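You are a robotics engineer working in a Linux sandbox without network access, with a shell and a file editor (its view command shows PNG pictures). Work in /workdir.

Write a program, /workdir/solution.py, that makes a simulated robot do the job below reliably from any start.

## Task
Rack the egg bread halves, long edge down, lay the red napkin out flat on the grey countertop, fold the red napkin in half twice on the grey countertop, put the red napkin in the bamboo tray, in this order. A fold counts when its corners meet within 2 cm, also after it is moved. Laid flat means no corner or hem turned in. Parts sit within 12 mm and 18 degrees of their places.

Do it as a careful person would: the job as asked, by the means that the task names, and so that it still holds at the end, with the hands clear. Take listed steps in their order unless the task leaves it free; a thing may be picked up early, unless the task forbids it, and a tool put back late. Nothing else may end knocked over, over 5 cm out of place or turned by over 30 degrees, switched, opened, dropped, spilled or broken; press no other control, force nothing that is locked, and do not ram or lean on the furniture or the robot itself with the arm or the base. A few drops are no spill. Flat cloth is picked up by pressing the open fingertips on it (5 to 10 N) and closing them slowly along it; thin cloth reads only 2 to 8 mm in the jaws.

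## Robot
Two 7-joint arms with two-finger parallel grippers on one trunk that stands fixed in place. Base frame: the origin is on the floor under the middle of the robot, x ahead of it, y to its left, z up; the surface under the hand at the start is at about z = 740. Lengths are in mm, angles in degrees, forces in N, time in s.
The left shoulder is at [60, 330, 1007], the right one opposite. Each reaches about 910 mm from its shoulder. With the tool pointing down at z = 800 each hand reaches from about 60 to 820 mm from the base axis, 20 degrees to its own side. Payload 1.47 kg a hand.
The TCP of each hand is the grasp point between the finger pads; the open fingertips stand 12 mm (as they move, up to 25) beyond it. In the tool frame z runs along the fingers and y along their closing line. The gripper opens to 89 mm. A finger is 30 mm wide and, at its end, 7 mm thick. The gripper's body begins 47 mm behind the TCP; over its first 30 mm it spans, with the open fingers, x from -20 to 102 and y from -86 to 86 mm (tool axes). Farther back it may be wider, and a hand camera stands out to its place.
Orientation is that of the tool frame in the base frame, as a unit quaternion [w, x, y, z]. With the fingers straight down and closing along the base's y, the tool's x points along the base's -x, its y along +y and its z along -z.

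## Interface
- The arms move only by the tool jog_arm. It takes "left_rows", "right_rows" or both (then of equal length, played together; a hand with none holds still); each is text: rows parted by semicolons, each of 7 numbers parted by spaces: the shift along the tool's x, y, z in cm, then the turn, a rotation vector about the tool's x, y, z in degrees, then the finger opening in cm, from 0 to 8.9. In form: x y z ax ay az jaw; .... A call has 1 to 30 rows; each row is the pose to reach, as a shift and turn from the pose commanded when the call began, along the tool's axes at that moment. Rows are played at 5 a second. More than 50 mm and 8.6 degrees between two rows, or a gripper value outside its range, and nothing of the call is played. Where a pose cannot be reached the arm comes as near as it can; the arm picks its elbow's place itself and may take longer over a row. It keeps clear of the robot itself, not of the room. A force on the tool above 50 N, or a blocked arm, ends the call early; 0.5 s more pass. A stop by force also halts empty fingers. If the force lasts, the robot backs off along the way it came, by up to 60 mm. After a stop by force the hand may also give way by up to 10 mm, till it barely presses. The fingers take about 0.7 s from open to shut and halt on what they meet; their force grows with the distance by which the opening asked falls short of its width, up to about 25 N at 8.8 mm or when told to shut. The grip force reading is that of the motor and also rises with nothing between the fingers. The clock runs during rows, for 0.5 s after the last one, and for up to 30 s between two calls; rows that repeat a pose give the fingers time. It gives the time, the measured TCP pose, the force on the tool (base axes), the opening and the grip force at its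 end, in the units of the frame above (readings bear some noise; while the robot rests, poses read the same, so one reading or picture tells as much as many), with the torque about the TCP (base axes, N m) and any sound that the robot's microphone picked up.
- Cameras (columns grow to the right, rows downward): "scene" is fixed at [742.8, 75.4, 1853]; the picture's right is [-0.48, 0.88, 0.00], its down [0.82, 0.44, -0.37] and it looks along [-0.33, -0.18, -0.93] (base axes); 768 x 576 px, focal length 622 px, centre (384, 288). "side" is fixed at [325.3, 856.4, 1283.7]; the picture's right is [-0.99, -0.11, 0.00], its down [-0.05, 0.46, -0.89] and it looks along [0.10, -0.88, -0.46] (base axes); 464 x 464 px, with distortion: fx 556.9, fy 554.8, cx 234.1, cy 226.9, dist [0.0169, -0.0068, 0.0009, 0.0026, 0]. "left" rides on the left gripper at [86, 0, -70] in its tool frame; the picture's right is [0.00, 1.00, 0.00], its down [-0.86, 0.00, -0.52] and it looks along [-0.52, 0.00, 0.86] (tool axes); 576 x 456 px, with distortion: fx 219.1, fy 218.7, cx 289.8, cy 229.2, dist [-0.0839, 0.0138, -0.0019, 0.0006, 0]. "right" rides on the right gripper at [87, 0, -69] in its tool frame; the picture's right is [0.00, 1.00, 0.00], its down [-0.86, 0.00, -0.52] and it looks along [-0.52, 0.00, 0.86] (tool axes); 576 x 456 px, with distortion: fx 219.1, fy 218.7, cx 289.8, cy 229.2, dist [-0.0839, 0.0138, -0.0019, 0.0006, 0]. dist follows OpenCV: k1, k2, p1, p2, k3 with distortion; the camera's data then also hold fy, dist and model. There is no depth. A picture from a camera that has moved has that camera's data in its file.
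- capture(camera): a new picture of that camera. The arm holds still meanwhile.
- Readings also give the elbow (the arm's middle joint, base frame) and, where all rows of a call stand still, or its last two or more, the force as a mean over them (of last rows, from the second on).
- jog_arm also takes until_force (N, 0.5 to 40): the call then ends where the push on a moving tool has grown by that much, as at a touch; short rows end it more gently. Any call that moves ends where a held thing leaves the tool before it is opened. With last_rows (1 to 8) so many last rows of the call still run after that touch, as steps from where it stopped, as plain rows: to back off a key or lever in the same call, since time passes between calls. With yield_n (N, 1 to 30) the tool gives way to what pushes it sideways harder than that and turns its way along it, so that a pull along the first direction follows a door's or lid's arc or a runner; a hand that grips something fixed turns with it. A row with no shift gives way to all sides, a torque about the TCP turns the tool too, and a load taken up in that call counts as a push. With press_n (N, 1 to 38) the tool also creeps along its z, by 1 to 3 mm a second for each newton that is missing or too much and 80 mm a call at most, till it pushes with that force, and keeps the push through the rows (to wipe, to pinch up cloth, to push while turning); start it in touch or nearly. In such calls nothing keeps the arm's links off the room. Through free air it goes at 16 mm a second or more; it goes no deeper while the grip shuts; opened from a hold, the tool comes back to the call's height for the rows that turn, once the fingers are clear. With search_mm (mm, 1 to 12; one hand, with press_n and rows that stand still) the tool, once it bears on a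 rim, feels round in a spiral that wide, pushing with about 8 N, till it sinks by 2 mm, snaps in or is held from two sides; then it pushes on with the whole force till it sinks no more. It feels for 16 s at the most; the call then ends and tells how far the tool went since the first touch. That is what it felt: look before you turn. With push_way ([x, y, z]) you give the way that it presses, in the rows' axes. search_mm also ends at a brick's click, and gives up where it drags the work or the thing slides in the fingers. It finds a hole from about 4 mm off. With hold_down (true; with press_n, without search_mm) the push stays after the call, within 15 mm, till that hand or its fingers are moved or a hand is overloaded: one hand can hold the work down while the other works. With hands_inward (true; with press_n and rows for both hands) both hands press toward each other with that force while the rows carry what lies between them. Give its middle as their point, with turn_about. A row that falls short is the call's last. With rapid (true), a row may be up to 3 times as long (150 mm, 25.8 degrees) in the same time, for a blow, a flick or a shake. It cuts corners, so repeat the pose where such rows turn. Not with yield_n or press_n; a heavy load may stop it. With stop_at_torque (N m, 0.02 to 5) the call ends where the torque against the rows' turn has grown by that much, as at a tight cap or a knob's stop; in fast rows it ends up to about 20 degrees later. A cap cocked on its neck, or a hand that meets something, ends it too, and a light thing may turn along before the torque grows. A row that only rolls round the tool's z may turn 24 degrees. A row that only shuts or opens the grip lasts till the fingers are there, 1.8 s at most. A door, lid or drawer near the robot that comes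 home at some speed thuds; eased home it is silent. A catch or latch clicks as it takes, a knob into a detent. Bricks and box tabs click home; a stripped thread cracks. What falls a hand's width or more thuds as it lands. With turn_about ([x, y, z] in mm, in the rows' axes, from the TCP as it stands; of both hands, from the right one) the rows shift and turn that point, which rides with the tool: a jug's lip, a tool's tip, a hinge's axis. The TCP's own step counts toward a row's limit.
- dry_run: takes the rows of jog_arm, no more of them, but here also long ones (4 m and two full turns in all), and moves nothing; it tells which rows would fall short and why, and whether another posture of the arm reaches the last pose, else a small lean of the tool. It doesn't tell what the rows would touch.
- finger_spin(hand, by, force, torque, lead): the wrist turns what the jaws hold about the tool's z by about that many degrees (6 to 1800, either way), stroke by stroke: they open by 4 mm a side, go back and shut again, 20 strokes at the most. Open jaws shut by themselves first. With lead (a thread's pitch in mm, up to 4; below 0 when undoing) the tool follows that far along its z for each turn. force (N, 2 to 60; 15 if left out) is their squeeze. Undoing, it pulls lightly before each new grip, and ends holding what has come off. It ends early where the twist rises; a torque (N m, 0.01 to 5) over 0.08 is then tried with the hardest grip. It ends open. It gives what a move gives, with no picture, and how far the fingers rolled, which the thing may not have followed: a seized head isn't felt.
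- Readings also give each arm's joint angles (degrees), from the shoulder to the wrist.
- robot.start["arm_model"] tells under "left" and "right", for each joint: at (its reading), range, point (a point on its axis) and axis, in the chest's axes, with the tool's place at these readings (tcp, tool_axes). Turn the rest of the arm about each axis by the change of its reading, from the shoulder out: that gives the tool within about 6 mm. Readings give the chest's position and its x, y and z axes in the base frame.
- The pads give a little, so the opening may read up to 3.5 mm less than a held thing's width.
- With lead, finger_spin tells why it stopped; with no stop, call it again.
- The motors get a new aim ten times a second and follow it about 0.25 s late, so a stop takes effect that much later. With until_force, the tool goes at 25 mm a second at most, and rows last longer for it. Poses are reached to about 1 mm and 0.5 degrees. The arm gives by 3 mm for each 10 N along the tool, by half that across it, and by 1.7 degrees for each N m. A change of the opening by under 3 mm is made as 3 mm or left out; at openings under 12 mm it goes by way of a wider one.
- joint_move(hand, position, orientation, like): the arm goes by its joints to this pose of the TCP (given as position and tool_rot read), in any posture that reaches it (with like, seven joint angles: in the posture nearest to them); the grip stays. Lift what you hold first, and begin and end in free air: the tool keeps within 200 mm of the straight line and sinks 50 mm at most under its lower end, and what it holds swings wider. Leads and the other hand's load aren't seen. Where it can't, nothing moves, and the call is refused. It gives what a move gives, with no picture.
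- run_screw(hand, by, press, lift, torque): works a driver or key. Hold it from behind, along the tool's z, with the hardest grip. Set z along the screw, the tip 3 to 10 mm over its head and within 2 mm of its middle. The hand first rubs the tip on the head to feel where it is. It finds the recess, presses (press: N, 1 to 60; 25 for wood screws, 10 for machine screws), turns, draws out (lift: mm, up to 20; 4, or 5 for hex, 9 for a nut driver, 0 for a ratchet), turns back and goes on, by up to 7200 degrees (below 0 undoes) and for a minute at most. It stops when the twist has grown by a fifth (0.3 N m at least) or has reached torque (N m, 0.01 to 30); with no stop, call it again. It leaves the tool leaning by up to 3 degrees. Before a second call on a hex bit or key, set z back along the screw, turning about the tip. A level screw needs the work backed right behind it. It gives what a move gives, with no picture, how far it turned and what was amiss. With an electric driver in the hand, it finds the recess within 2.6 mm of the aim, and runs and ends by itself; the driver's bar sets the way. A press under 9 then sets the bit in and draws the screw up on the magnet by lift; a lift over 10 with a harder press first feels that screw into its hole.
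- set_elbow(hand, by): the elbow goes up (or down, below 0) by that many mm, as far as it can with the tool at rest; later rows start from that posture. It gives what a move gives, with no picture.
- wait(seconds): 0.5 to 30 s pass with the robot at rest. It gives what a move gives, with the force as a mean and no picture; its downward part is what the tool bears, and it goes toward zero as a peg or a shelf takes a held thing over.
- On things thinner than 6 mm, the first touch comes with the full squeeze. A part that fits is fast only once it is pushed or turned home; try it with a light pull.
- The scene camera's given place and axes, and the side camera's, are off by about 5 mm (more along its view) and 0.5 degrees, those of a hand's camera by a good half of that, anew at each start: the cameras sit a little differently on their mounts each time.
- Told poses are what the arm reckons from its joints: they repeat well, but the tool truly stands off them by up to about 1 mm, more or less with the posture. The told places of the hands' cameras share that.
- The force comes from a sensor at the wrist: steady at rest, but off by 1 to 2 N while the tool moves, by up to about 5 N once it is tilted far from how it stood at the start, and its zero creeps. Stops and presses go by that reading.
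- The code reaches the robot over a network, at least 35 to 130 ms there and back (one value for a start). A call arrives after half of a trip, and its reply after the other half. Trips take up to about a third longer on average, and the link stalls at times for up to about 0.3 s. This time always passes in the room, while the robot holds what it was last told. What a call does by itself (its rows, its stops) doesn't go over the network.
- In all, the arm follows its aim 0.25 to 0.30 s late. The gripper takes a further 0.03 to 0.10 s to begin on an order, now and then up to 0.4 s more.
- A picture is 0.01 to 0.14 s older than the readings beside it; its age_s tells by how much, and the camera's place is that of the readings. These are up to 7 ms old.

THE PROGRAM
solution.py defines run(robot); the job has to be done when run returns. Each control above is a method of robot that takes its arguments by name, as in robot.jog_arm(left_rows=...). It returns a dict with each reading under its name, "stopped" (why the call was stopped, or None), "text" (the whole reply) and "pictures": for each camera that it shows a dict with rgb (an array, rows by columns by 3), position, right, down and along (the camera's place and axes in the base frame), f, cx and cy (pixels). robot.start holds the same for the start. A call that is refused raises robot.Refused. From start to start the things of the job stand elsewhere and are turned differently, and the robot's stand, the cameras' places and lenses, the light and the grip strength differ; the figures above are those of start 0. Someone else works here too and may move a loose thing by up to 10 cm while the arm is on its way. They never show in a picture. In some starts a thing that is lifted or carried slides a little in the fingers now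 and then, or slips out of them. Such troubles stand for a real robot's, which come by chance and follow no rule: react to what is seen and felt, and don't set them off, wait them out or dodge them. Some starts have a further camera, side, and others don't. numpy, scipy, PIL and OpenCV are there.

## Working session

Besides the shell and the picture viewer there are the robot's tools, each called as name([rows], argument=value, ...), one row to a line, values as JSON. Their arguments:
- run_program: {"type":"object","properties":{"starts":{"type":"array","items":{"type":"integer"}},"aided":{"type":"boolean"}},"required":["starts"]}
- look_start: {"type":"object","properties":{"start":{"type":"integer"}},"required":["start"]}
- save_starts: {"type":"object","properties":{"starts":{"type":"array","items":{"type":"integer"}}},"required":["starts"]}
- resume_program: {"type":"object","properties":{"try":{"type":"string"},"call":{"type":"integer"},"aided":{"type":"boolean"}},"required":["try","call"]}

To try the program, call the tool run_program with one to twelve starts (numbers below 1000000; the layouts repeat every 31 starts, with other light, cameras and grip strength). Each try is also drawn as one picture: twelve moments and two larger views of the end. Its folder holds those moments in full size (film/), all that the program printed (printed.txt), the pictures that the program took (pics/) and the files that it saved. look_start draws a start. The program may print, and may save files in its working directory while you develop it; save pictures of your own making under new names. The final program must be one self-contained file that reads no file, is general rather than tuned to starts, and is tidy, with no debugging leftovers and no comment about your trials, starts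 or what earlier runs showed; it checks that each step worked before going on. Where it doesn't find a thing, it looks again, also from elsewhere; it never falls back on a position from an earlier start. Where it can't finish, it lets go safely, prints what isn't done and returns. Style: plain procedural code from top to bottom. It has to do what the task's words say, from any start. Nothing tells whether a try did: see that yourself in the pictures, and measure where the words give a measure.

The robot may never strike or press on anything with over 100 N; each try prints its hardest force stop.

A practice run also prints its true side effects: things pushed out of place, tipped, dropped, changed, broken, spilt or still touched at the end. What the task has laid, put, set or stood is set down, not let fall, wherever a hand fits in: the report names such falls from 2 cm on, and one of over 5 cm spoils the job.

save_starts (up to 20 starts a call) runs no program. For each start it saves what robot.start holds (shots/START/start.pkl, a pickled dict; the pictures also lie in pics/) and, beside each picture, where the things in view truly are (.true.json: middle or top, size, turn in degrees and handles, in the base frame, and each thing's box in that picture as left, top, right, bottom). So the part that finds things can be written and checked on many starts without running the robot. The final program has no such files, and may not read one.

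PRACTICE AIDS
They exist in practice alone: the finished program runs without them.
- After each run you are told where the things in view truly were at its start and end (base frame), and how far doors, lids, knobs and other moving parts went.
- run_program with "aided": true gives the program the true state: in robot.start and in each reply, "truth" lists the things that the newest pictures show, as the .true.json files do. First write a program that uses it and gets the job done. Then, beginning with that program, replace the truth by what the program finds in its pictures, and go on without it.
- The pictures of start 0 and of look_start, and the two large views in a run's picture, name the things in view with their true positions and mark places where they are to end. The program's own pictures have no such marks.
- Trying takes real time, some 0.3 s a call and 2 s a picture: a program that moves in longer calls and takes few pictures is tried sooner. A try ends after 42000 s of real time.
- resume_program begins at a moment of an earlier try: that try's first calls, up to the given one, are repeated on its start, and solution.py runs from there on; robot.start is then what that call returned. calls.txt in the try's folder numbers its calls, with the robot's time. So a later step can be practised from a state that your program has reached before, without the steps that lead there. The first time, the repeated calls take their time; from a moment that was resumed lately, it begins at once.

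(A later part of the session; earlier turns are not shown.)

```bash
cd /workdir; sed -n '201,400p' /tmp/summ.txt | grep -v "napkin tray"; mkdir -p view; cat > /tmp/mont.py <<'E'
import cv2,sys,numpy as np
def mont(files,cols,scale,out,labels=None):
    ims=[cv2.imread(f) for f in files]
    h=max(i.shape[0] for i in ims);w=max(i.shape[1] for i in ims)
    h=int(h*scale);w=int(w*scale)
    rows=(len(ims)+cols-1)//cols
    M=np.zeros((rows*h,cols*w,3),np.uint8)
    for k,i in enumerate(ims):
        i=cv2.resize(i,None,fx=scale,fy=scale,interpolation=cv2.INTER_AREA if scale<1 else cv2.INTER_CUBIC)[:h,:w]
        cv2.putText(i,labels[k] if labels else files[k].split('/')[-1],(4,16),0,0.5,(255,0,255),1)
        M[k//cols*h:k//cols*h+i.shape[0],k%cols*w:k%cols*w+i.shape[1]]=i
    cv2.imwrite(out,M)
if __name__=='__main__':
    mont(sys.argv[4:],int(sys.argv[2]),float(sys.argv[3]),sys.argv[1])
E
mkdir -p tools; cp /tmp/mont.py tools/; python3 - <<'E'
import sys; sys.path.insert(0,'/workdir/tools')
from mont import mont
mont([f'/workdir/shots/{s}/pics/000_scene.png' for s in range(1,13)],4,0.6,'/workdir/view/m1.png',[str(s) for s in range(1,13)])
mont([f'/workdir/shots/{s}/pics/000_scene.png' for s in range(13,25)],4,0.6,'/workdir/view/m2.png',[str(s) for s in range(13,25)])
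E
```

```text
== 20 ['scene', 'right', 'left', 'side'] [385.7, 64.5, 1054.7] [444.0, -296.9, 1049.2] [0.2, 0.0, 1006.9] [ 716.1  152.  1886.9]
    toast rack [785.0, -358.0, 761.0] [112.0, 128.0, 42.0] 85.0   
    egg bread half [404.0, -177.0, 748.0] [93.0, 49.0, 17.0] 154.0   
    egg bread half [662.0, -407.0, 748.0] [93.0, 49.0, 17.0] -94.0   
    egg bread half [720.0, -227.0, 748.0] [93.0, 49.0, 17.0] -69.0   
    egg bread half [583.0, -195.0, 748.0] [93.0, 49.0, 17.0] 95.0   
    red napkin [584.0, 16.0, 758.0] None None 0.24 813.0 [[530.0, -11.0, 741.0], [502.0, 70.0, 743.0], [597.0, 100.0, 757.0], [670.0, -79.0, 741.0]]
    grey countertop [698.0, 203.0, 740.0] [1473.0, 680.0] 90.0   
    bamboo tray [500.0, -410.0, 755.0] [220.0, 220.0, 30.0] -90.0   
== 21 ['scene', 'right', 'left', 'side'] [380.3, 94.9, 1077.5] [447.6, -270.0, 997.5] [-0.3, 0.1, 1007.0] [ 352.3 -310.9 1865. ]
    toast rack [621.0, -379.0, 761.0] [112.0, 128.0, 42.0] -117.0   
    egg bread half [260.0, -158.0, 748.0] [93.0, 49.0, 17.0] -103.0   
    egg bread half [352.0, -172.0, 748.0] [93.0, 49.0, 17.0] -103.0   
    egg bread half [514.0, -160.0, 748.0] [93.0, 49.0, 17.0] -90.0   
    egg bread half [704.0, -153.0, 748.0] [93.0, 49.0, 17.0] -144.0   
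    red napkin [438.0, 35.0, 755.0] None None 0.33 796.0 [[405.0, 9.0, 741.0], [343.0, 61.0, 741.0], [394.0, 154.0, 741.0], [540.0, -10.0, 741.0]]
    grey countertop [548.0, 202.0, 740.0] [1473.0, 680.0] 90.0   
    bamboo tray [352.0, -400.0, 755.0] [220.0, 220.0, 30.0] -96.0   
== 22 ['scene', 'right', 'left', 'side'] [472.6, 129.7, 996.1] [502.3, -372.7, 1010.6] [0.2, 0.2, 1007.0] [ 491.9  -55.7 1904.4]
    toast rack [589.0, -378.0, 761.0] [112.0, 128.0, 42.0] 175.0   
    egg bread half [259.0, -130.0, 748.0] [93.0, 49.0, 17.0] -87.0   
    egg bread half [364.0, -222.0, 748.0] [93.0, 49.0, 17.0] 121.0   
    egg bread half [480.0, -227.0, 748.0] [93.0, 49.0, 17.0] -73.0   
    egg bread half [707.0, -123.0, 748.0] [93.0, 49.0, 17.0] 30.0   
    red napkin [482.0, 64.0, 756.0] None None 0.34 798.0 [[438.0, 25.0, 741.0], [416.0, 103.0, 788.0], [441.0, 203.0, 741.0], [587.0, 28.0, 741.0]]
    grey countertop [548.0, 202.0, 740.0] [1473.0, 680.0] 90.0   
    bamboo tray [337.0, -406.0, 755.0] [220.0, 220.0, 30.0] -91.0   
== 23 ['scene', 'right', 'left', 'side'] [416.5, 200.8, 1044.0] [433.1, -162.6, 1036.1] [-0.1, -0.1, 1007.0] [ 818.4 -147.1 1843.5]
    toast rack [661.0, -321.0, 761.0] [112.0, 128.0, 42.0] 133.0   
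    egg bread half [320.0, -57.0, 748.0] [93.0, 49.0, 17.0] 119.0   
    egg bread half [827.0, -33.0, 748.0] [93.0, 49.0, 17.0] -53.0   
    egg bread half [484.0, -130.0, 748.0] [93.0, 49.0, 17.0] -107.0   
    egg bread half [705.0, -37.0, 748.0] [93.0, 49.0, 17.0] -172.0   
    red napkin [534.0, 72.0, 761.0] None None 0.27 807.0 [[485.0, 69.0, 740.0], [449.0, 135.0, 741.0], [553.0, 143.0, 742.0], [559.0, -54.0, 741.0]]
    grey countertop [598.0, 253.0, 740.0] [1473.0, 680.0] 90.0   
    bamboo tray [424.0, -347.0, 755.0] [220.0, 220.0, 30.0] -95.0   
== 24 ['scene', 'right', 'left', 'side'] [390.3, 29.6, 1094.9] [376.1, -268.8, 1071.2] [0.2, -0.2, 1007.1] [ 697.5 -288.3 1880.1]
    toast rack [726.0, -446.0, 761.0] [112.0, 128.0, 42.0] 88.0   
    egg bread half [380.0, -102.0, 748.0] [93.0, 49.0, 17.0] 106.0   
    egg bread half [442.0, -220.0, 748.0] [93.0, 49.0, 17.0] 85.0   
    egg bread half [540.0, -225.0, 748.0] [93.0, 49.0, 17.0] 47.0   
    egg bread half [770.0, -208.0, 748.0] [93.0, 49.0, 17.0] 116.0   
    red napkin [584.0, -50.0, 754.0] None None 0.37 788.0 [[541.0, -82.0, 741.0], [491.0, -11.0, 741.0], [593.0, 107.0, 741.0], [687.0, -145.0, 741.0]]
    grey countertop [648.0, 153.0, 740.0] [1473.0, 680.0] 90.0   
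    bamboo tray [451.0, -418.0, 755.0] [220.0, 220.0, 30.0] -80.0   
== 25 ['scene', 'right', 'left', 'side'] [384.6, -74.0, 1092.0] [186.6, -710.0, 1067.8] [-0.1, 0.1, 1007.0] [ 672.3 -503.8 1899.1]
    toast rack [585.0, -844.0, 761.0] [112.0, 128.0, 42.0] 97.0   
    egg bread half [271.0, -542.0, 748.0] [93.0, 49.0, 17.0] -81.0   
    egg bread half [351.0, -627.0, 748.0] [93.0, 49.0, 17.0] -88.0   
    egg bread half [762.0, -501.0, 748.0] [93.0, 49.0, 17.0] -46.0   
    egg bread half [536.0, -639.0, 748.0] [93.0, 49.0, 17.0] 30.0   
    red napkin [470.0, -406.0, 757.0] None None 0.34 797.0 [[414.0, -424.0, 741.0], [382.0, -362.0, 757.0], [480.0, -279.0, 741.0], [555.0, -511.0, 741.0]]
    grey countertop [548.0, -248.0, 740.0] [1473.0, 680.0] 90.0   
    bamboo tray [328.0, -866.0, 755.0] [220.0, 220.0, 30.0] -91.0   
== 26 ['scene', 'right', 'left', 'side'] [424.1, 185.2, 1029.9] [482.0, -259.2, 1013.2] [-0.1, 0.2, 1006.9] [ 680.9  265.9 1874.2]
    toast rack [719.0, -312.0, 761.0] [112.0, 128.0, 42.0] -152.0   
    egg bread half [371.0, -98.0, 748.0] [93.0, 49.0, 17.0] -152.0   
    egg bread half [471.0, -135.0, 748.0] [93.0, 49.0, 17.0] -92.0   
    egg bread half [550.0, -115.0, 748.0] [93.0, 49.0, 17.0] -100.0   
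    egg bread half [792.0, -101.0, 748.0] [93.0, 49.0, 17.0] -144.0   
    red napkin [541.0, 57.0, 757.0] None None 0.3 799.0 [[499.0, 20.0, 741.0], [431.0, 85.0, 755.0], [507.0, 139.0, 743.0], [652.0, -12.0, 741.0]]
    grey countertop [648.0, 253.0, 740.0] [1473.0, 680.0] 90.0   
    bamboo tray [494.0, -348.0, 755.0] [220.0, 220.0, 30.0] -90.0   
== 27 ['scene', 'right', 'left', 'side'] [463.1, 6.4, 1038.1] [393.4, -388.3, 1087.7] [0.1, 0.0, 1007.0] [ 907.7 -261.1 1904.5]
    toast rack [844.0, -498.0, 761.0] [112.0, 128.0, 42.0] 134.0   
    egg bread half [445.0, -182.0, 748.0] [93.0, 49.0, 17.0] 87.0   
    egg bread half [498.0, -299.0, 748.0] [93.0, 49.0, 17.0] -81.0   
    egg bread half [596.0, -243.0, 748.0] [93.0, 49.0, 17.0] 173.0   
    egg bread half [756.0, -283.0, 748.0] [93.0, 49.0, 17.0] -44.0   
    red napkin [619.0, -68.0, 755.0] None None 0.31 796.0 [[583.0, -95.0, 741.0], [569.0, -81.0, 758.0], [579.0, 60.0, 741.0], [735.0, -115.0, 741.0]]
    grey countertop [698.0, 103.0, 740.0] [1473.0, 680.0] 90.0   
    bamboo tray [516.0, -516.0, 755.0] [220.0, 220.0, 30.0] -89.0   
== 28 ['scene', 'right', 'left', 'side'] [387.8, 53.0, 1094.0] [527.3, -385.5, 993.9] [-0.0, -0.0, 1007.0] [ 773.8  134.9 1838.4]
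    toast rack [693.0, -360.0, 761.0] [112.0, 128.0, 42.0] 96.0   
    egg bread half [287.0, -148.0, 748.0] [93.0, 49.0, 17.0] -109.0   
    egg bread half [386.0, -265.0, 748.0] [93.0, 49.0, 17.0] -91.0   
    egg bread half [456.0, -265.0, 748.0] [93.0, 49.0, 17.0] -88.0   
    egg bread half [558.0, -253.0, 748.0] [93.0, 49.0, 17.0] -13.0   
    red napkin [535.0, -55.0, 755.0] None None 0.36 788.0 [[492.0, -104.0, 741.0], [422.0, -74.0, 769.0], [491.0, 80.0, 741.0], [664.0, -87.0, 741.0]]
    grey countertop [548.0, 153.0, 740.0] [1473.0, 680.0] 90.0   
    bamboo tray [363.0, -463.0, 755.0] [220.0, 220.0, 30.0] -93.0   
== 29 ['scene', 'right', 'left', 'side'] [375.8, 110.2, 1082.7] [387.3, -253.9, 1055.0] [0.2, -0.1, 1007.0] [ 803.8  -39.8 1885.6]
    toast rack [740.0, -370.0, 761.0] [112.0, 128.0, 42.0] -101.0   
    egg bread half [432.0, -150.0, 748.0] [93.0, 49.0, 17.0] -111.0   
    egg bread half [524.0, -170.0, 748.0] [93.0, 49.0, 17.0] -98.0   
    egg bread half [623.0, -180.0, 748.0] [93.0, 49.0, 17.0] -78.0   
    egg bread half [868.0, -89.0, 748.0] [93.0, 49.0, 17.0] -31.0   
    red napkin [600.0, 34.0, 756.0] None None 0.31 797.0 [[563.0, 2.0, 740.0], [502.0, 58.0, 752.0], [596.0, 180.0, 741.0], [695.0, -21.0, 741.0]]
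    grey countertop [698.0, 203.0, 740.0] [1473.0, 680.0] 90.0   
    bamboo tray [501.0, -405.0, 755.0] [220.0, 220.0, 30.0] -88.0   
== 30 ['scene', 'right', 'left', 'side'] [459.1, 57.8, 985.1] [499.0, -393.7, 990.8] [-0.0, -0.1, 1006.9] [ 682.9  312.6 1865. ]
    toast rack [656.0, -513.0, 761.0] [112.0, 128.0, 42.0] -163.0   
    egg bread half [542.0, -268.0, 748.0] [93.0, 49.0, 17.0] 69.0   
    egg bread half [379.0, -277.0, 748.0] [93.0, 49.0, 17.0] -163.0   
    egg bread half [762.0, -348.0, 748.0] [93.0, 49.0, 17.0] -113.0   
    egg bread half [771.0, -153.0, 748.0] [93.0, 49.0, 17.0] -53.0   
    red napkin [567.0, 18.0, 755.0] None None 0.37 794.0 [[544.0, -32.0, 741.0], [471.0, 5.0, 743.0], [544.0, 157.0, 741.0], [692.0, -24.0, 741.0]]
    grey countertop [648.0, 153.0, 740.0] [1473.0, 680.0] 90.0   
    bamboo tray [438.0, -467.0, 755.0] [220.0, 220.0, 30.0] -90.0   
== 31 ['scene', 'right', 'left', 'side'] [452.6, 96.3, 1042.5] [452.1, -339.1, 1000.0] [0.1, -0.3, 1007.0] [ 325.5   91.  1896.4]
    toast rack [685.0, -398.0, 761.0] [112.0, 128.0, 42.0] -78.0   
    egg bread half [324.0, -199.0, 748.0] [93.0, 49.0, 17.0] 51.0   
    egg bread half [438.0, -300.0, 748.0] [93.0, 49.0, 17.0] 13.0   
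    egg bread half [690.0, -153.0, 748.0] [93.0, 49.0, 17.0] -110.0   
    egg bread half [582.0, -242.0, 748.0] [93.0, 49.0, 17.0] -88.0   
    red napkin [486.0, -54.0, 755.0] None None 0.37 796.0 [[443.0, -83.0, 741.0], [381.0, -41.0, 755.0], [501.0, 114.0, 741.0], [588.0, -142.0, 741.0]]
    grey countertop [548.0, 153.0, 740.0] [1473.0, 680.0] 90.0   
    bamboo tray [336.0, -463.0, 755.0] [220.0, 220.0, 30.0] -91.0   
== 32 ['scene', 'right', 'left', 'side'] [387.8, 55.2, 1075.6] [418.6, -331.1, 1025.7] [0.0, -0.0, 1007.1] [ 681.6   55.1 1925.3]
    toast rack [621.0, -436.0, 761.0] [112.0, 128.0, 42.0] 73.0   
    egg bread half [324.0, -228.0, 748.0] [93.0, 49.0, 17.0] 98.0   
    egg bread half [421.0, -214.0, 748.0] [93.0, 49.0, 17.0] -92.0   
    egg bread half [563.0, -163.0, 748.0] [93.0, 49.0, 17.0] -90.0   
    egg bread half [652.0, -291.0, 748.0] [93.0, 49.0, 17.0] -59.0   
    red napkin [562.0, 29.0, 755.0] None None 0.32 797.0 [[536.0, -14.0, 741.0], [471.0, -16.0, 756.0], [493.0, 132.0, 741.0], [649.0, 20.0, 741.0]]
    grey countertop [598.0, 203.0, 740.0] [1473.0, 680.0] 90.0   
    bamboo tray [400.0, -410.0, 755.0] [220.0, 220.0, 30.0] -90.0   
== 33 ['scene', 'right', 'left', 'side'] [388.8, 44.8, 1057.4] [420.7, -352.4, 1059.7] [0.0, 0.1, 1007.0] [ 840.5  -31.1 1865.4]
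    toast rack [723.0, -414.0, 761.0] [112.0, 128.0, 42.0] 27.0   
    egg bread half [360.0, -208.0, 748.0] [93.0, 49.0, 17.0] 59.0   
    egg bread half [456.0, -247.0, 748.0] [93.0, 49.0, 17.0] 84.0   
    egg bread half [708.0, -230.0, 748.0] [93.0, 49.0, 17.0] -76.0   
    egg bread half [554.0, -209.0, 748.0] [93.0, 49.0, 17.0] 19.0   
    red napkin [571.0, -47.0, 754.0] None None 0.36 794.0 [[523.0, -76.0, 740.0], [475.0, -7.0, 741.0], [631.0, 27.0, 747.0], [643.0, -168.0, 741.0]]
    grey countertop [648.0, 153.0, 740.0] [1473.0, 680.0] 90.0   
    bamboo tray [496.0, -435.0, 755.0] [220.0, 220.0, 30.0] -86.0   
== 34 ['scene', 'right', 'left', 'side'] [443.8, 131.8, 1030.5] [437.6, -305.7, 991.6] [0.0, 0.0, 1007.0] [ 348.2 -223.9 2268. ]
    toast rack [643.0, -430.0, 761.0] [112.0, 128.0, 42.0] 127.0   
    egg bread half [313.0, -189.0, 748.0] [93.0, 49.0, 17.0] -99.0   
    egg bread half [408.0, -180.0, 748.0] [93.0, 49.0, 17.0] -85.0   
    egg bread half [528.0, -209.0, 748.0] [93.0, 49.0, 17.0] -68.0   
    egg bread half [773.0, -177.0, 748.0] [93.0, 49.0, 17.0] -26.0   
    red napkin [534.0, -13.0, 755.0] None None 0.3 794.0 [[507.0, -57.0, 741.0], [440.0, -12.0, 755.0], [468.0, 53.0, 741.0], [662.0, -64.0, 741.0]]
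    grey countertop [598.0, 203.0, 740.0] [1473.0, 680.0] 90.0   
    bamboo tray [420.0, -406.0, 755.0] [220.0, 220.0, 30.0] -88.0   
== 35 ['scene', 'right', 'left', 'side'] [457.5, 70.3, 1021.5] [379.0, -265.5, 1064.4] [-0.1, 0.1, 1007.0] [ 478.5 -270.1 2275.9]
    toast rack [690.0, -426.0, 761.0] [112.0, 128.0, 42.0] -7.0   
    egg bread half [413.0, -158.0, 748.0] [93.0, 49.0, 17.0] 2.0   
    egg bread half [326.0, -59.0, 748.0] [93.0, 49.0, 17.0] 105.0   
    egg bread half [700.0, -228.0, 748.0] [93.0, 49.0, 17.0] 6.0   
    egg bread half [559.0, -234.0, 748.0] [93.0, 49.0, 17.0] 115.0   
    red napkin [524.0, 42.0, 755.0] None None 0.33 796.0 [[500.0, -5.0, 741.0], [424.0, 37.0, 741.0], [461.0, 136.0, 741.0], [643.0, 17.0, 741.0]]
    grey countertop [598.0, 203.0, 740.0] [1473.0, 680.0] 90.0   
    bamboo tray [438.0, -413.0, 755.0] [220.0, 220.0, 30.0] -89.0   
== 36 ['scene', 'right', 'left', 'side'] [389.9, 35.3, 1093.6] [355.8, -296.1, 1090.0] [0.2, -0.0, 1006.9] [ 726.5 -178.5 1898.1]
    toast rack [615.0, -469.0, 761.0] [112.0, 128.0, 42.0] 153.0   
    egg bread half [290.0, -273.0, 748.0] [93.0, 49.0, 17.0] -6.0   
    egg bread half [304.0, -159.0, 748.0] [93.0, 49.0, 17.0] -178.0   
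    egg bread half [506.0, -292.0, 748.0] [93.0, 49.0, 17.0] -176.0   
    egg bread half [687.0, -312.0, 748.0] [93.0, 49.0, 17.0] 112.0   
    red napkin [478.0, -71.0, 757.0] None None 0.32 804.0 [[436.0, -106.0, 741.0], [381.0, -45.0, 750.0], [435.0, 17.0, 741.0], [585.0, -149.0, 741.0]]
    grey countertop [548.0, 153.0, 740.0] [1473.0, 680.0] 90.0   
    bamboo tray [369.0, -458.0, 755.0] [220.0, 220.0, 30.0] -91.0   
== 37 ['scene', 'right', 'left', 'side'] [427.9, 174.6, 1077.3] [424.9, -182.6, 1012.6] [-0.2, -0.0, 1006.9] [ 113.5  185.3 1883.4]
    toast rack [694.0, -312.0, 761.0] [112.0, 128.0, 42.0] 120.0   
    egg bread half [295.0, -9.0, 748.0] [93.0, 49.0, 17.0] 20.0   
    egg bread half [312.0, -163.0, 748.0] [93.0, 49.0, 17.0] -110.0   
    egg bread half [406.0, -141.0, 748.0] [93.0, 49.0, 17.0] 106.0   
    egg bread half [604.0, -139.0, 748.0] [93.0, 49.0, 17.0] -81.0   
    red napkin [477.0, 77.0, 753.0] None None 0.38 787.0 [[436.0, 42.0, 741.0], [382.0, 112.0, 741.0], [465.0, 225.0, 741.0], [607.0, -10.0, 741.0]]
    grey countertop [548.0, 253.0, 740.0] [1473.0, 680.0] 90.0   
    bamboo tray [329.0, -362.0, 755.0] [220.0, 220.0, 30.0] -88.0   
== 38 ['scene', 'right', 'left', 'side'] [388.5, 51.2, 1084.9] [390.0, -249.1, 1079.6] [0.1, -0.2, 1007.1] [ 822.8 -138.3 1925.1]
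    toast rack [823.0, -426.0, 761.0] [112.0, 128.0, 42.0] 41.0   
    egg bread half [359.0, -239.0, 748.0] [93.0, 49.0, 17.0] -83.0   
    egg bread half [472.0, -265.0, 748.0] [93.0, 49.0, 17.0] -86.0   
    egg bread half [754.0, -176.0, 748.0] [93.0, 49.0, 17.0] 57.0   
    egg bread half [576.0, -264.0, 748.0] [93.0, 49.0, 17.0] -101.0   
    red napkin [531.0, -44.0, 757.0] None None 0.33 800.0 [[488.0, -86.0, 741.0], [437.0, 0.0, 755.0], [553.0, 21.0, 741.0], [614.0, -151.0, 741.0]]
    grey countertop [648.0, 153.0, 740.0] [1473.0, 680.0] 90.0   
    bamboo tray [458.0, -453.0, 755.0] [220.0, 220.0, 30.0] -90.0   
== 39 ['scene', 'right', 'left', 'side'] [452.1, 100.4, 1025.7] [485.0, -385.2, 1011.3] [-0.0, 0.1, 1007.0] [ 559.5 -113.7 1899.5]
    toast rack [611.0, -381.0, 761.0] [112.0, 128.0, 42.0] -178.0   
    egg bread half [331.0, -206.0, 748.0] [93.0, 49.0, 17.0] 166.0   
    egg bread half [459.0, -200.0, 748.0] [93.0, 49.0, 17.0] -136.0   
    egg bread half [738.0, -155.0, 748.0] [93.0, 49.0, 17.0] 156.0   
    egg bread half [580.0, -207.0, 748.0] [93.0, 49.0, 17.0] 5.0   
    red napkin [557.0, 8.0, 757.0] None None 0.3 797.0 [[520.0, -34.0, 740.0], [456.0, 16.0, 741.0], [509.0, 130.0, 741.0], [670.0, -21.0, 741.0]]
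    grey countertop [598.0, 203.0, 740.0] [1473.0, 680.0] 90.0   
    bamboo tray [397.0, -398.0, 755.0] [220.0, 220.0, 30.0] -94.0   
```

View /workdir/view/m1.png

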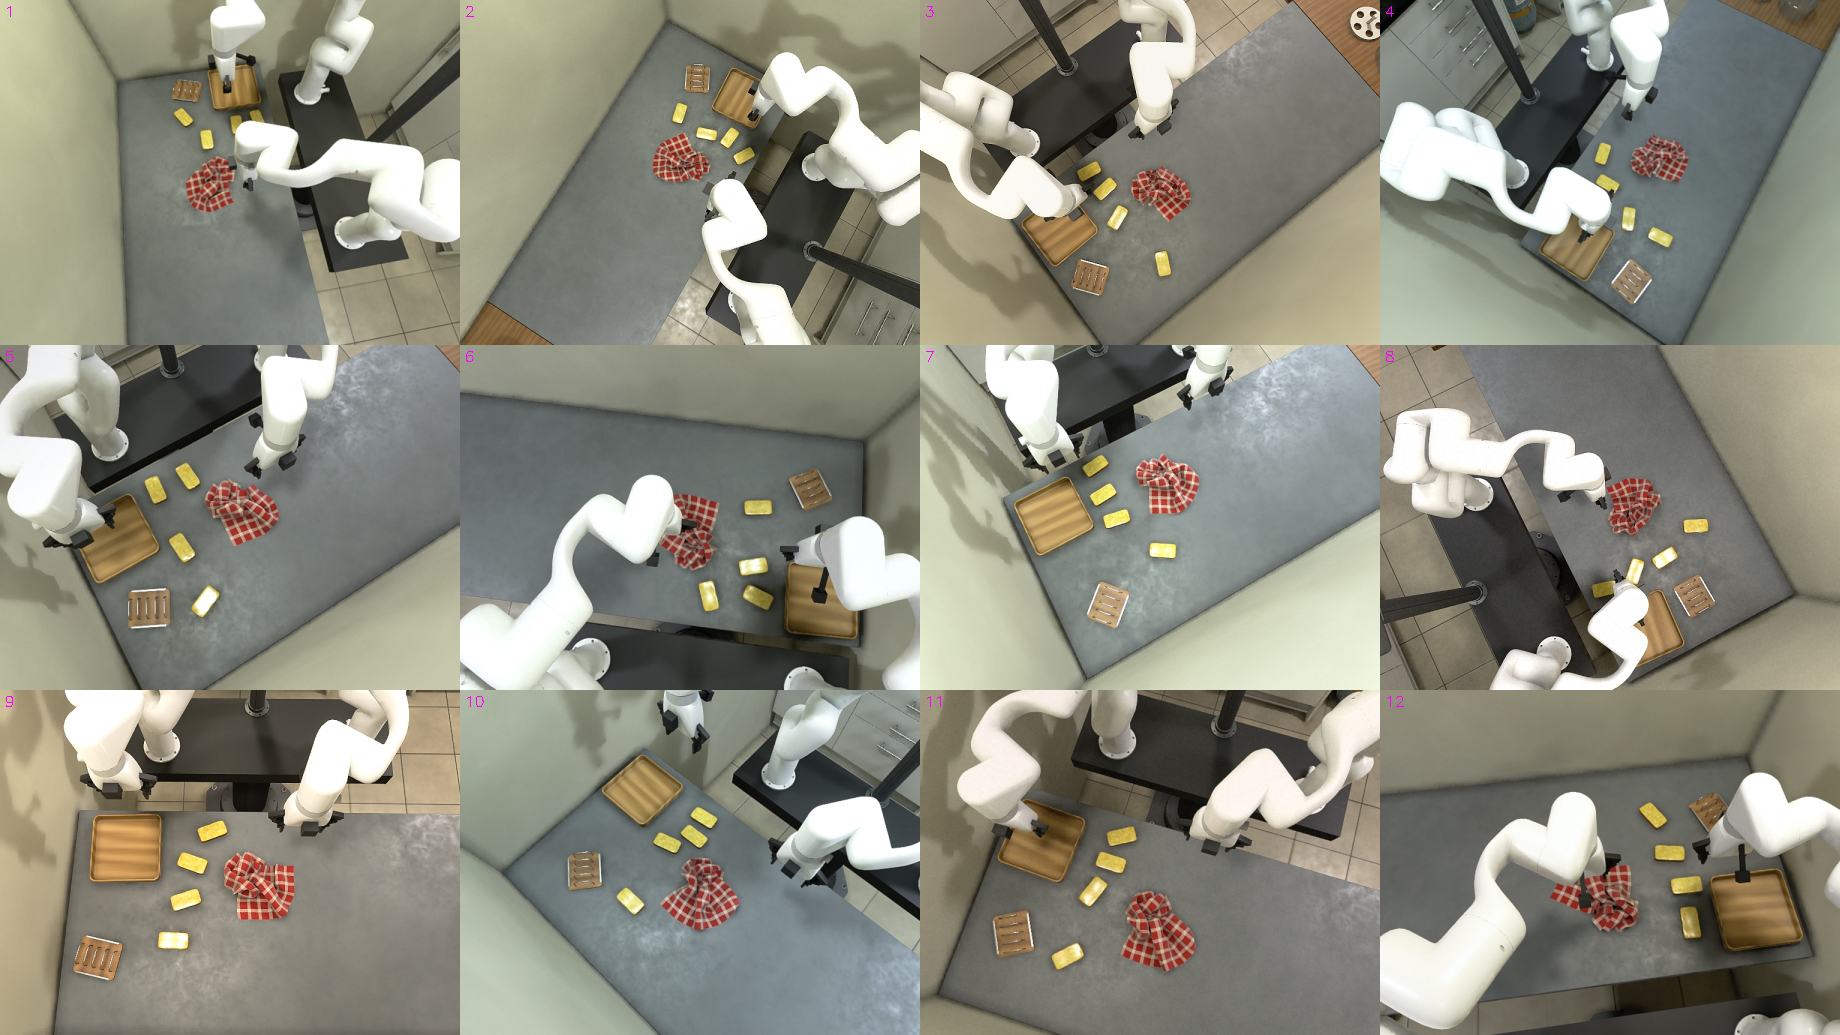

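```bash
cd /workdir; python3 - <<'E'
import cv2,json,numpy as np
def crops(name,cams,starts,out,size=300,pad=8,cols=6):
    ims=[]
    for s in starts:
        for c in cams:
            try: T=json.load(open(f'shots/{s}/pics/000_{c}.true.json'))['things']
            except: continue
            im=cv2.imread(f'shots/{s}/pics/000_{c}.png')
            for t in T:
                if t['name']==name and 'box' in t:
                    l,tp,r,b=t['box']; cx,cy=(l+r)//2,(tp+b)//2; h=max(r-l,b-tp)//2+pad
                    p=cv2.getRectSubPix(im,(2*h,2*h),(cx,cy))
                    p=cv2.resize(p,(size,size),interpolation=cv2.INTER_CUBIC); cv2.putText(p,f'{s}{c}',(4,14),0,0.5,(255,0,255),1); ims.append(p);break
    while len(ims)%cols: ims.append(np.zeros_like(ims[0]))
    cv2.imwrite(out,np.vstack([np.hstack(ims[i:i+cols]) for i in range(0,len(ims),cols)]))
crops('toast rack',['scene','side','right'],range(0,6),'view/rack.png')
crops('red napkin',['scene'],range(0,24),'view/nap.png')
E
```

```text
(no output)
```

View /workdir/view/rack.png

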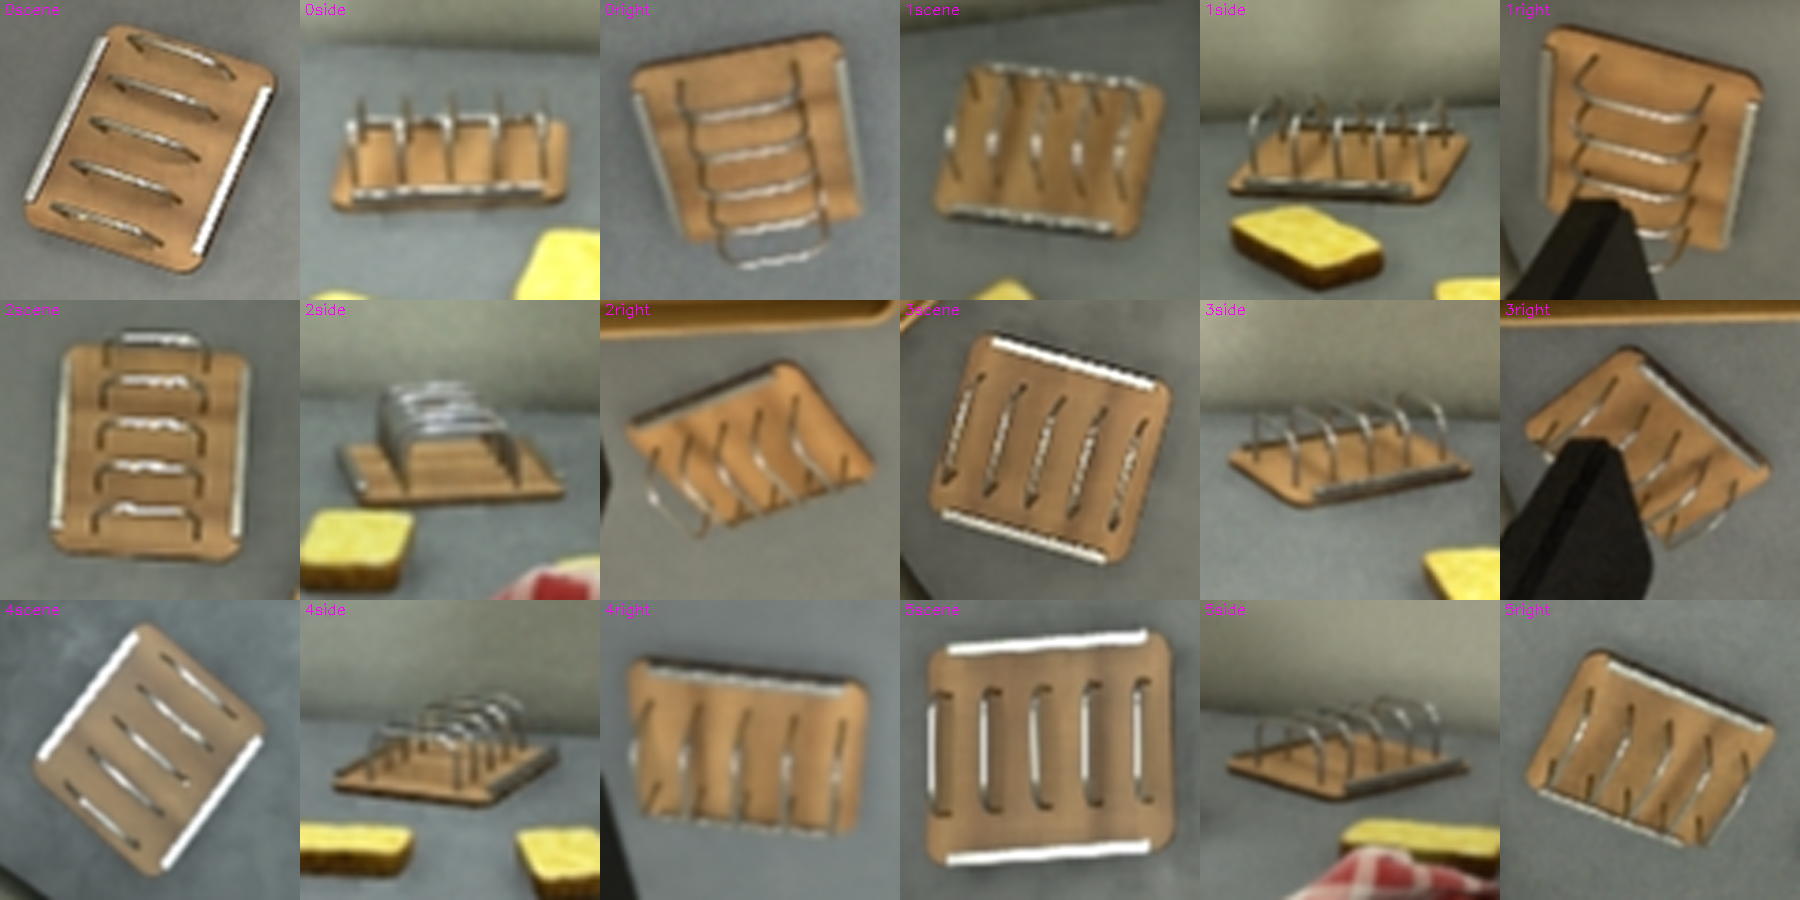

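View /workdir/view/nap.png

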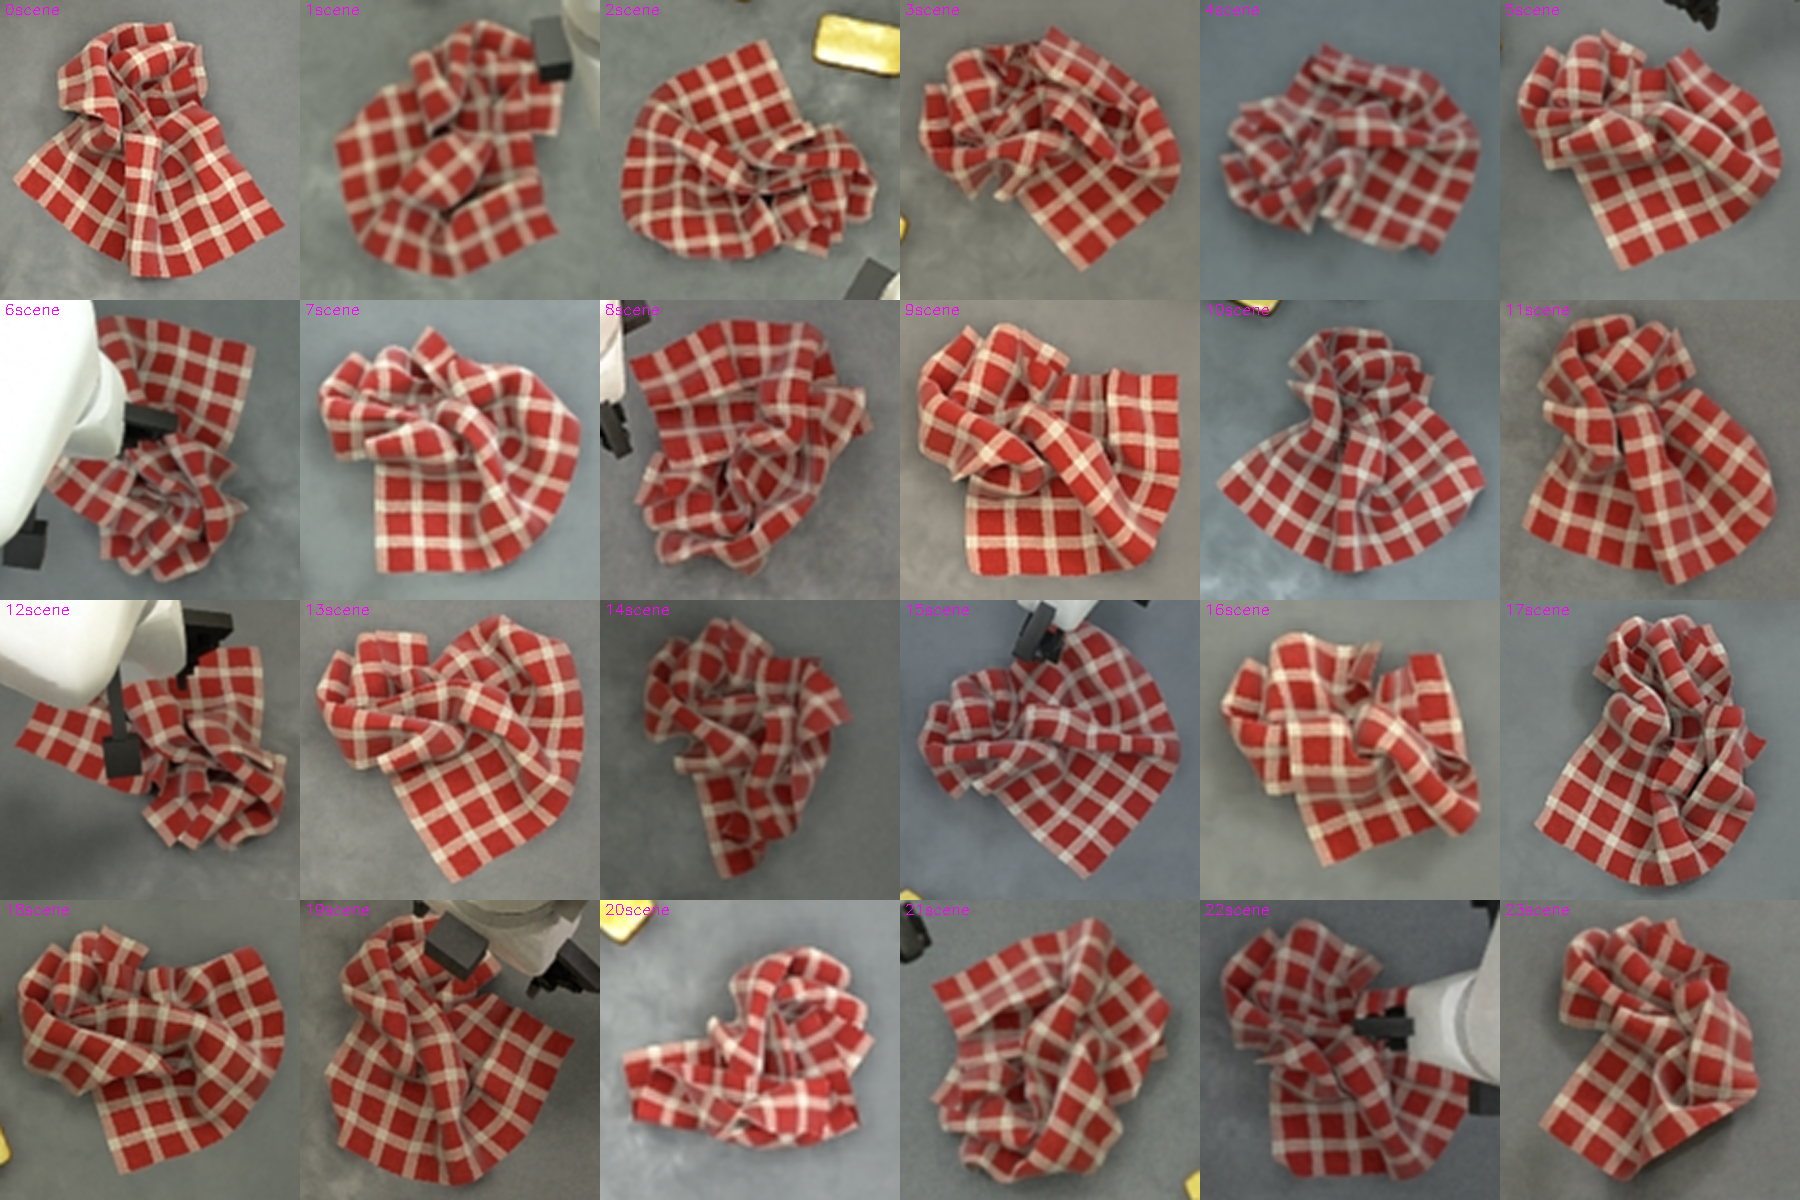

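look_start(start=25)

```text
time: 0.0
left_position: [384.6, -74.0, 1092.0]
left_tool_rot: [0.0, 0.0, 1.0, 0.0]
left_force: [0.0, 0.0, 0.0]
left_torque: [0.0, 0.0, 0.0]
left_opening: 88.8
left_grasp_force: 0.1
left_joint angles: [46.3, 8.4, 5.5, 86.3, -0.8, 85.3, -128.2]
left_elbow: [122.0, 258.0, 1289.0]
right_position: [186.6, -710.0, 1067.8]
right_tool_rot: [0.001, -0.001, 1.0, 0.0]
right_force: [0.0, 0.0, 0.0]
right_torque: [0.0, 0.0, 0.0]
right_opening: 88.8
right_grasp_force: 0.1
right_joint angles: [-71.6, -15.3, 0.0, 116.2, 0.1, 79.0, 108.3]
right_elbow: [51.9, -305.0, 1303.1]
chest position: [-0.1, 0.1, 1007.0]
chest axes: [[1.0, 0.0, 0.0], [0.0, 1.0, 0.0], [0.0, 0.0, 1.0]]
pictures: runs/003_start25/pics/000_scene.png, runs/003_start25/pics/000_right.png, runs/003_start25/pics/000_left.png, runs/003_start25/pics/000_side.png
```

View /workdir/runs/003_start25/pics/000_scene.png

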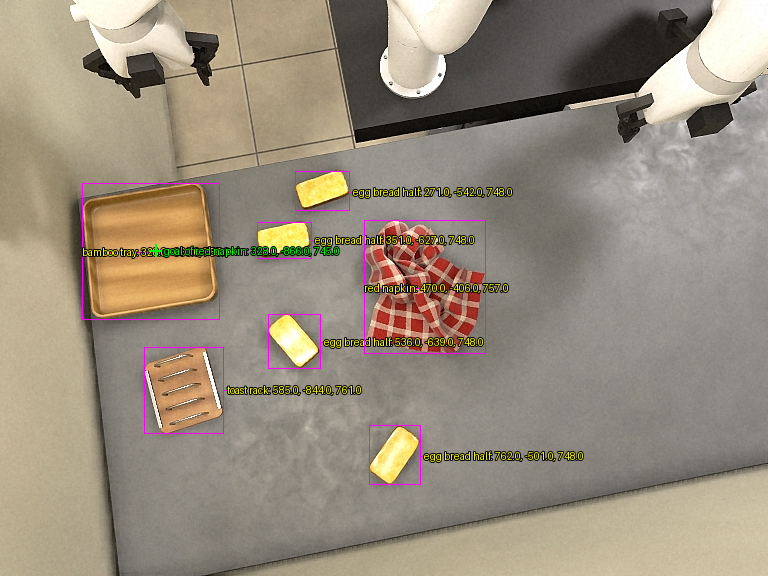

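```bash
cd /workdir; ls . runs tools; grep -A9 -E "^== (25|27|29|10) " /tmp/summ.txt | head -60
```

```text
.:
pics
runs
shots
start0
tools
view

runs:
003_start25

tools:
mont.py
== 10 ['scene', 'right', 'left', 'side'] [457.9, -65.4, 1004.1] [383.6, -506.8, 1094.5] [0.0, -0.2, 1007.0] [ 855.9  -53.5 1852.3]
    toast rack [804.0, -589.0, 761.0] [112.0, 128.0, 42.0] 140.0   
    egg bread half [385.0, -418.0, 748.0] [93.0, 49.0, 17.0] 98.0   
    egg bread half [464.0, -395.0, 748.0] [93.0, 49.0, 17.0] -88.0   
    egg bread half [544.0, -447.0, 748.0] [93.0, 49.0, 17.0] -75.0   
    egg bread half [775.0, -396.0, 748.0] [93.0, 49.0, 17.0] 89.0   
    red napkin [585.0, -252.0, 754.0] None None 0.36 794.0 [[555.0, -289.0, 741.0], [491.0, -232.0, 744.0], [554.0, -147.0, 741.0], [716.0, -321.0, 741.0]]
    grey countertop [648.0, -47.0, 740.0] [1473.0, 680.0] 90.0   
    napkin tray [450.0, -660.0, 745.0] [210.0, 210.0] -90.0   
    bamboo tray [450.0, -660.0, 755.0] [220.0, 220.0, 30.0] -90.0   
--
== 25 ['scene', 'right', 'left', 'side'] [384.6, -74.0, 1092.0] [186.6, -710.0, 1067.8] [-0.1, 0.1, 1007.0] [ 672.3 -503.8 1899.1]
    toast rack [585.0, -844.0, 761.0] [112.0, 128.0, 42.0] 97.0   
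    egg bread half [271.0, -542.0, 748.0] [93.0, 49.0, 17.0] -81.0   
    egg bread half [351.0, -627.0, 748.0] [93.0, 49.0, 17.0] -88.0   
    egg bread half [762.0, -501.0, 748.0] [93.0, 49.0, 17.0] -46.0   
    egg bread half [536.0, -639.0, 748.0] [93.0, 49.0, 17.0] 30.0   
    red napkin [470.0, -406.0, 757.0] None None 0.34 797.0 [[414.0, -424.0, 741.0], [382.0, -362.0, 757.0], [480.0, -279.0, 741.0], [555.0, -511.0, 741.0]]
    grey countertop [548.0, -248.0, 740.0] [1473.0, 680.0] 90.0   
    napkin tray [328.0, -866.0, 745.0] [210.0, 210.0] -91.0   
    bamboo tray [328.0, -866.0, 755.0] [220.0, 220.0, 30.0] -91.0   
--
== 27 ['scene', 'right', 'left', 'side'] [463.1, 6.4, 1038.1] [393.4, -388.3, 1087.7] [0.1, 0.0, 1007.0] [ 907.7 -261.1 1904.5]
    toast rack [844.0, -498.0, 761.0] [112.0, 128.0, 42.0] 134.0   
    egg bread half [445.0, -182.0, 748.0] [93.0, 49.0, 17.0] 87.0   
    egg bread half [498.0, -299.0, 748.0] [93.0, 49.0, 17.0] -81.0   
    egg bread half [596.0, -243.0, 748.0] [93.0, 49.0, 17.0] 173.0   
    egg bread half [756.0, -283.0, 748.0] [93.0, 49.0, 17.0] -44.0   
    red napkin [619.0, -68.0, 755.0] None None 0.31 796.0 [[583.0, -95.0, 741.0], [569.0, -81.0, 758.0], [579.0, 60.0, 741.0], [735.0, -115.0, 741.0]]
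    grey countertop [698.0, 103.0, 740.0] [1473.0, 680.0] 90.0   
    napkin tray [516.0, -516.0, 745.0] [210.0, 210.0] -89.0   
    bamboo tray [516.0, -516.0, 755.0] [220.0, 220.0, 30.0] -89.0   
--
== 29 ['scene', 'right', 'left', 'side'] [375.8, 110.2, 1082.7] [387.3, -253.9, 1055.0] [0.2, -0.1, 1007.0] [ 803.8  -39.8 1885.6]
    toast rack [740.0, -370.0, 761.0] [112.0, 128.0, 42.0] -101.0   
    egg bread half [432.0, -150.0, 748.0] [93.0, 49.0, 17.0] -111.0   
    egg bread half [524.0, -170.0, 748.0] [93.0, 49.0, 17.0] -98.0   
    egg bread half [623.0, -180.0, 748.0] [93.0, 49.0, 17.0] -78.0   
    egg bread half [868.0, -89.0, 748.0] [93.0, 49.0, 17.0] -31.0   
    red napkin [600.0, 34.0, 756.0] None None 0.31 797.0 [[563.0, 2.0, 740.0], [502.0, 58.0, 752.0], [596.0, 180.0, 741.0], [695.0, -21.0, 741.0]]
    grey countertop [698.0, 203.0, 740.0] [1473.0, 680.0] 90.0   
    napkin tray [501.0, -405.0, 745.0] [210.0, 210.0] -88.0   
    bamboo tray [501.0, -405.0, 755.0] [220.0, 220.0, 30.0] -88.0   
```

```bash
cd /workdir; which gcc g++ cc clang rustc; python3 --version; python3 -m pip list 2>/dev/null | head -50; python3 - <<'E'
import pickle,numpy as np
for s in (0,1,25):
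    st=pickle.load(open(f'shots/{s}/start.pkl','rb'))
    print(st['arm_model']['right']['at'], st['arm_model']['right']['tcp'])
    for c,p in st['pictures'].items(): print(c,p['position'],p['f'],p['rgb'].shape,p.get('dist'))
E
```

```text
Python 3.13.15
[-58.14, -14.6, 41.36, 117.2, 9.97, 74.05, 159.62] [474.9, -417.9, 26.3]
scene [ 742.8   75.4 1853. ] 622.4 (576, 768, 3) None
right [ 387.2 -417.2 1102.7] 219.1 (456, 576, 3) [-0.0839  0.0138 -0.0019  0.0006  0.    ]
left [ 303.8   38.1 1148.7] 219.1 (456, 576, 3) [-0.0839  0.0138 -0.0019  0.0006  0.    ]
side [ 325.3  856.4 1283.7] 556.9 (464, 464, 3) [ 0.0169 -0.0068  0.0009  0.0026  0.    ]
[46.88, -16.6, -34.35, 124.56, -9.88, 69.63, -162.88] [461.2, -268.9, -1.8]
scene [ 556.6  394.8 1868.9] 468.6 (576, 768, 3) None
right [ 374.3 -269.  1075.4] 219.1 (456, 576, 3) [-0.0839  0.0138 -0.0019  0.0006  0.    ]
left [ 366.5   93.9 1059.1] 219.1 (456, 576, 3) [-0.0839  0.0138 -0.0019  0.0006  0.    ]
side [ 646.5  953.6 1242.1] 611.2 (464, 464, 3) [ 0.0169 -0.0068  0.0009  0.0026  0.    ]
[-71.64, -15.27, 0.02, 116.21, 0.13, 79.02, 108.27] [186.8, -710.0, 60.8]
scene [ 672.3 -503.8 1899.1] 643.7 (576, 768, 3) None
right [  99.8 -710.1 1137.8] 219.1 (456, 576, 3) [-0.0839  0.0138 -0.0019  0.0006  0.    ]
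left [ 298.2  -73.2 1162.3] 219.1 (456, 576, 3) [-0.0839  0.0138 -0.0019  0.0006  0.    ]
side [ 630.8  438.1 1321.9] 522.8 (464, 464, 3) [ 0.0169 -0.0068  0.0009  0.0026  0.    ]which: no gcc in (/usr/local/sbin:/usr/local/bin:/usr/sbin:/usr/bin:/sbin:/bin)
which: no g++ in (/usr/local/sbin:/usr/local/bin:/usr/sbin:/usr/bin:/sbin:/bin)
which: no cc in (/usr/local/sbin:/usr/local/bin:/usr/sbin:/usr/bin:/sbin:/bin)
which: no clang in (/usr/local/sbin:/usr/local/bin:/usr/sbin:/usr/bin:/sbin:/bin)
which: no rustc in (/usr/local/sbin:/usr/local/bin:/usr/sbin:/usr/bin:/sbin:/bin)
```

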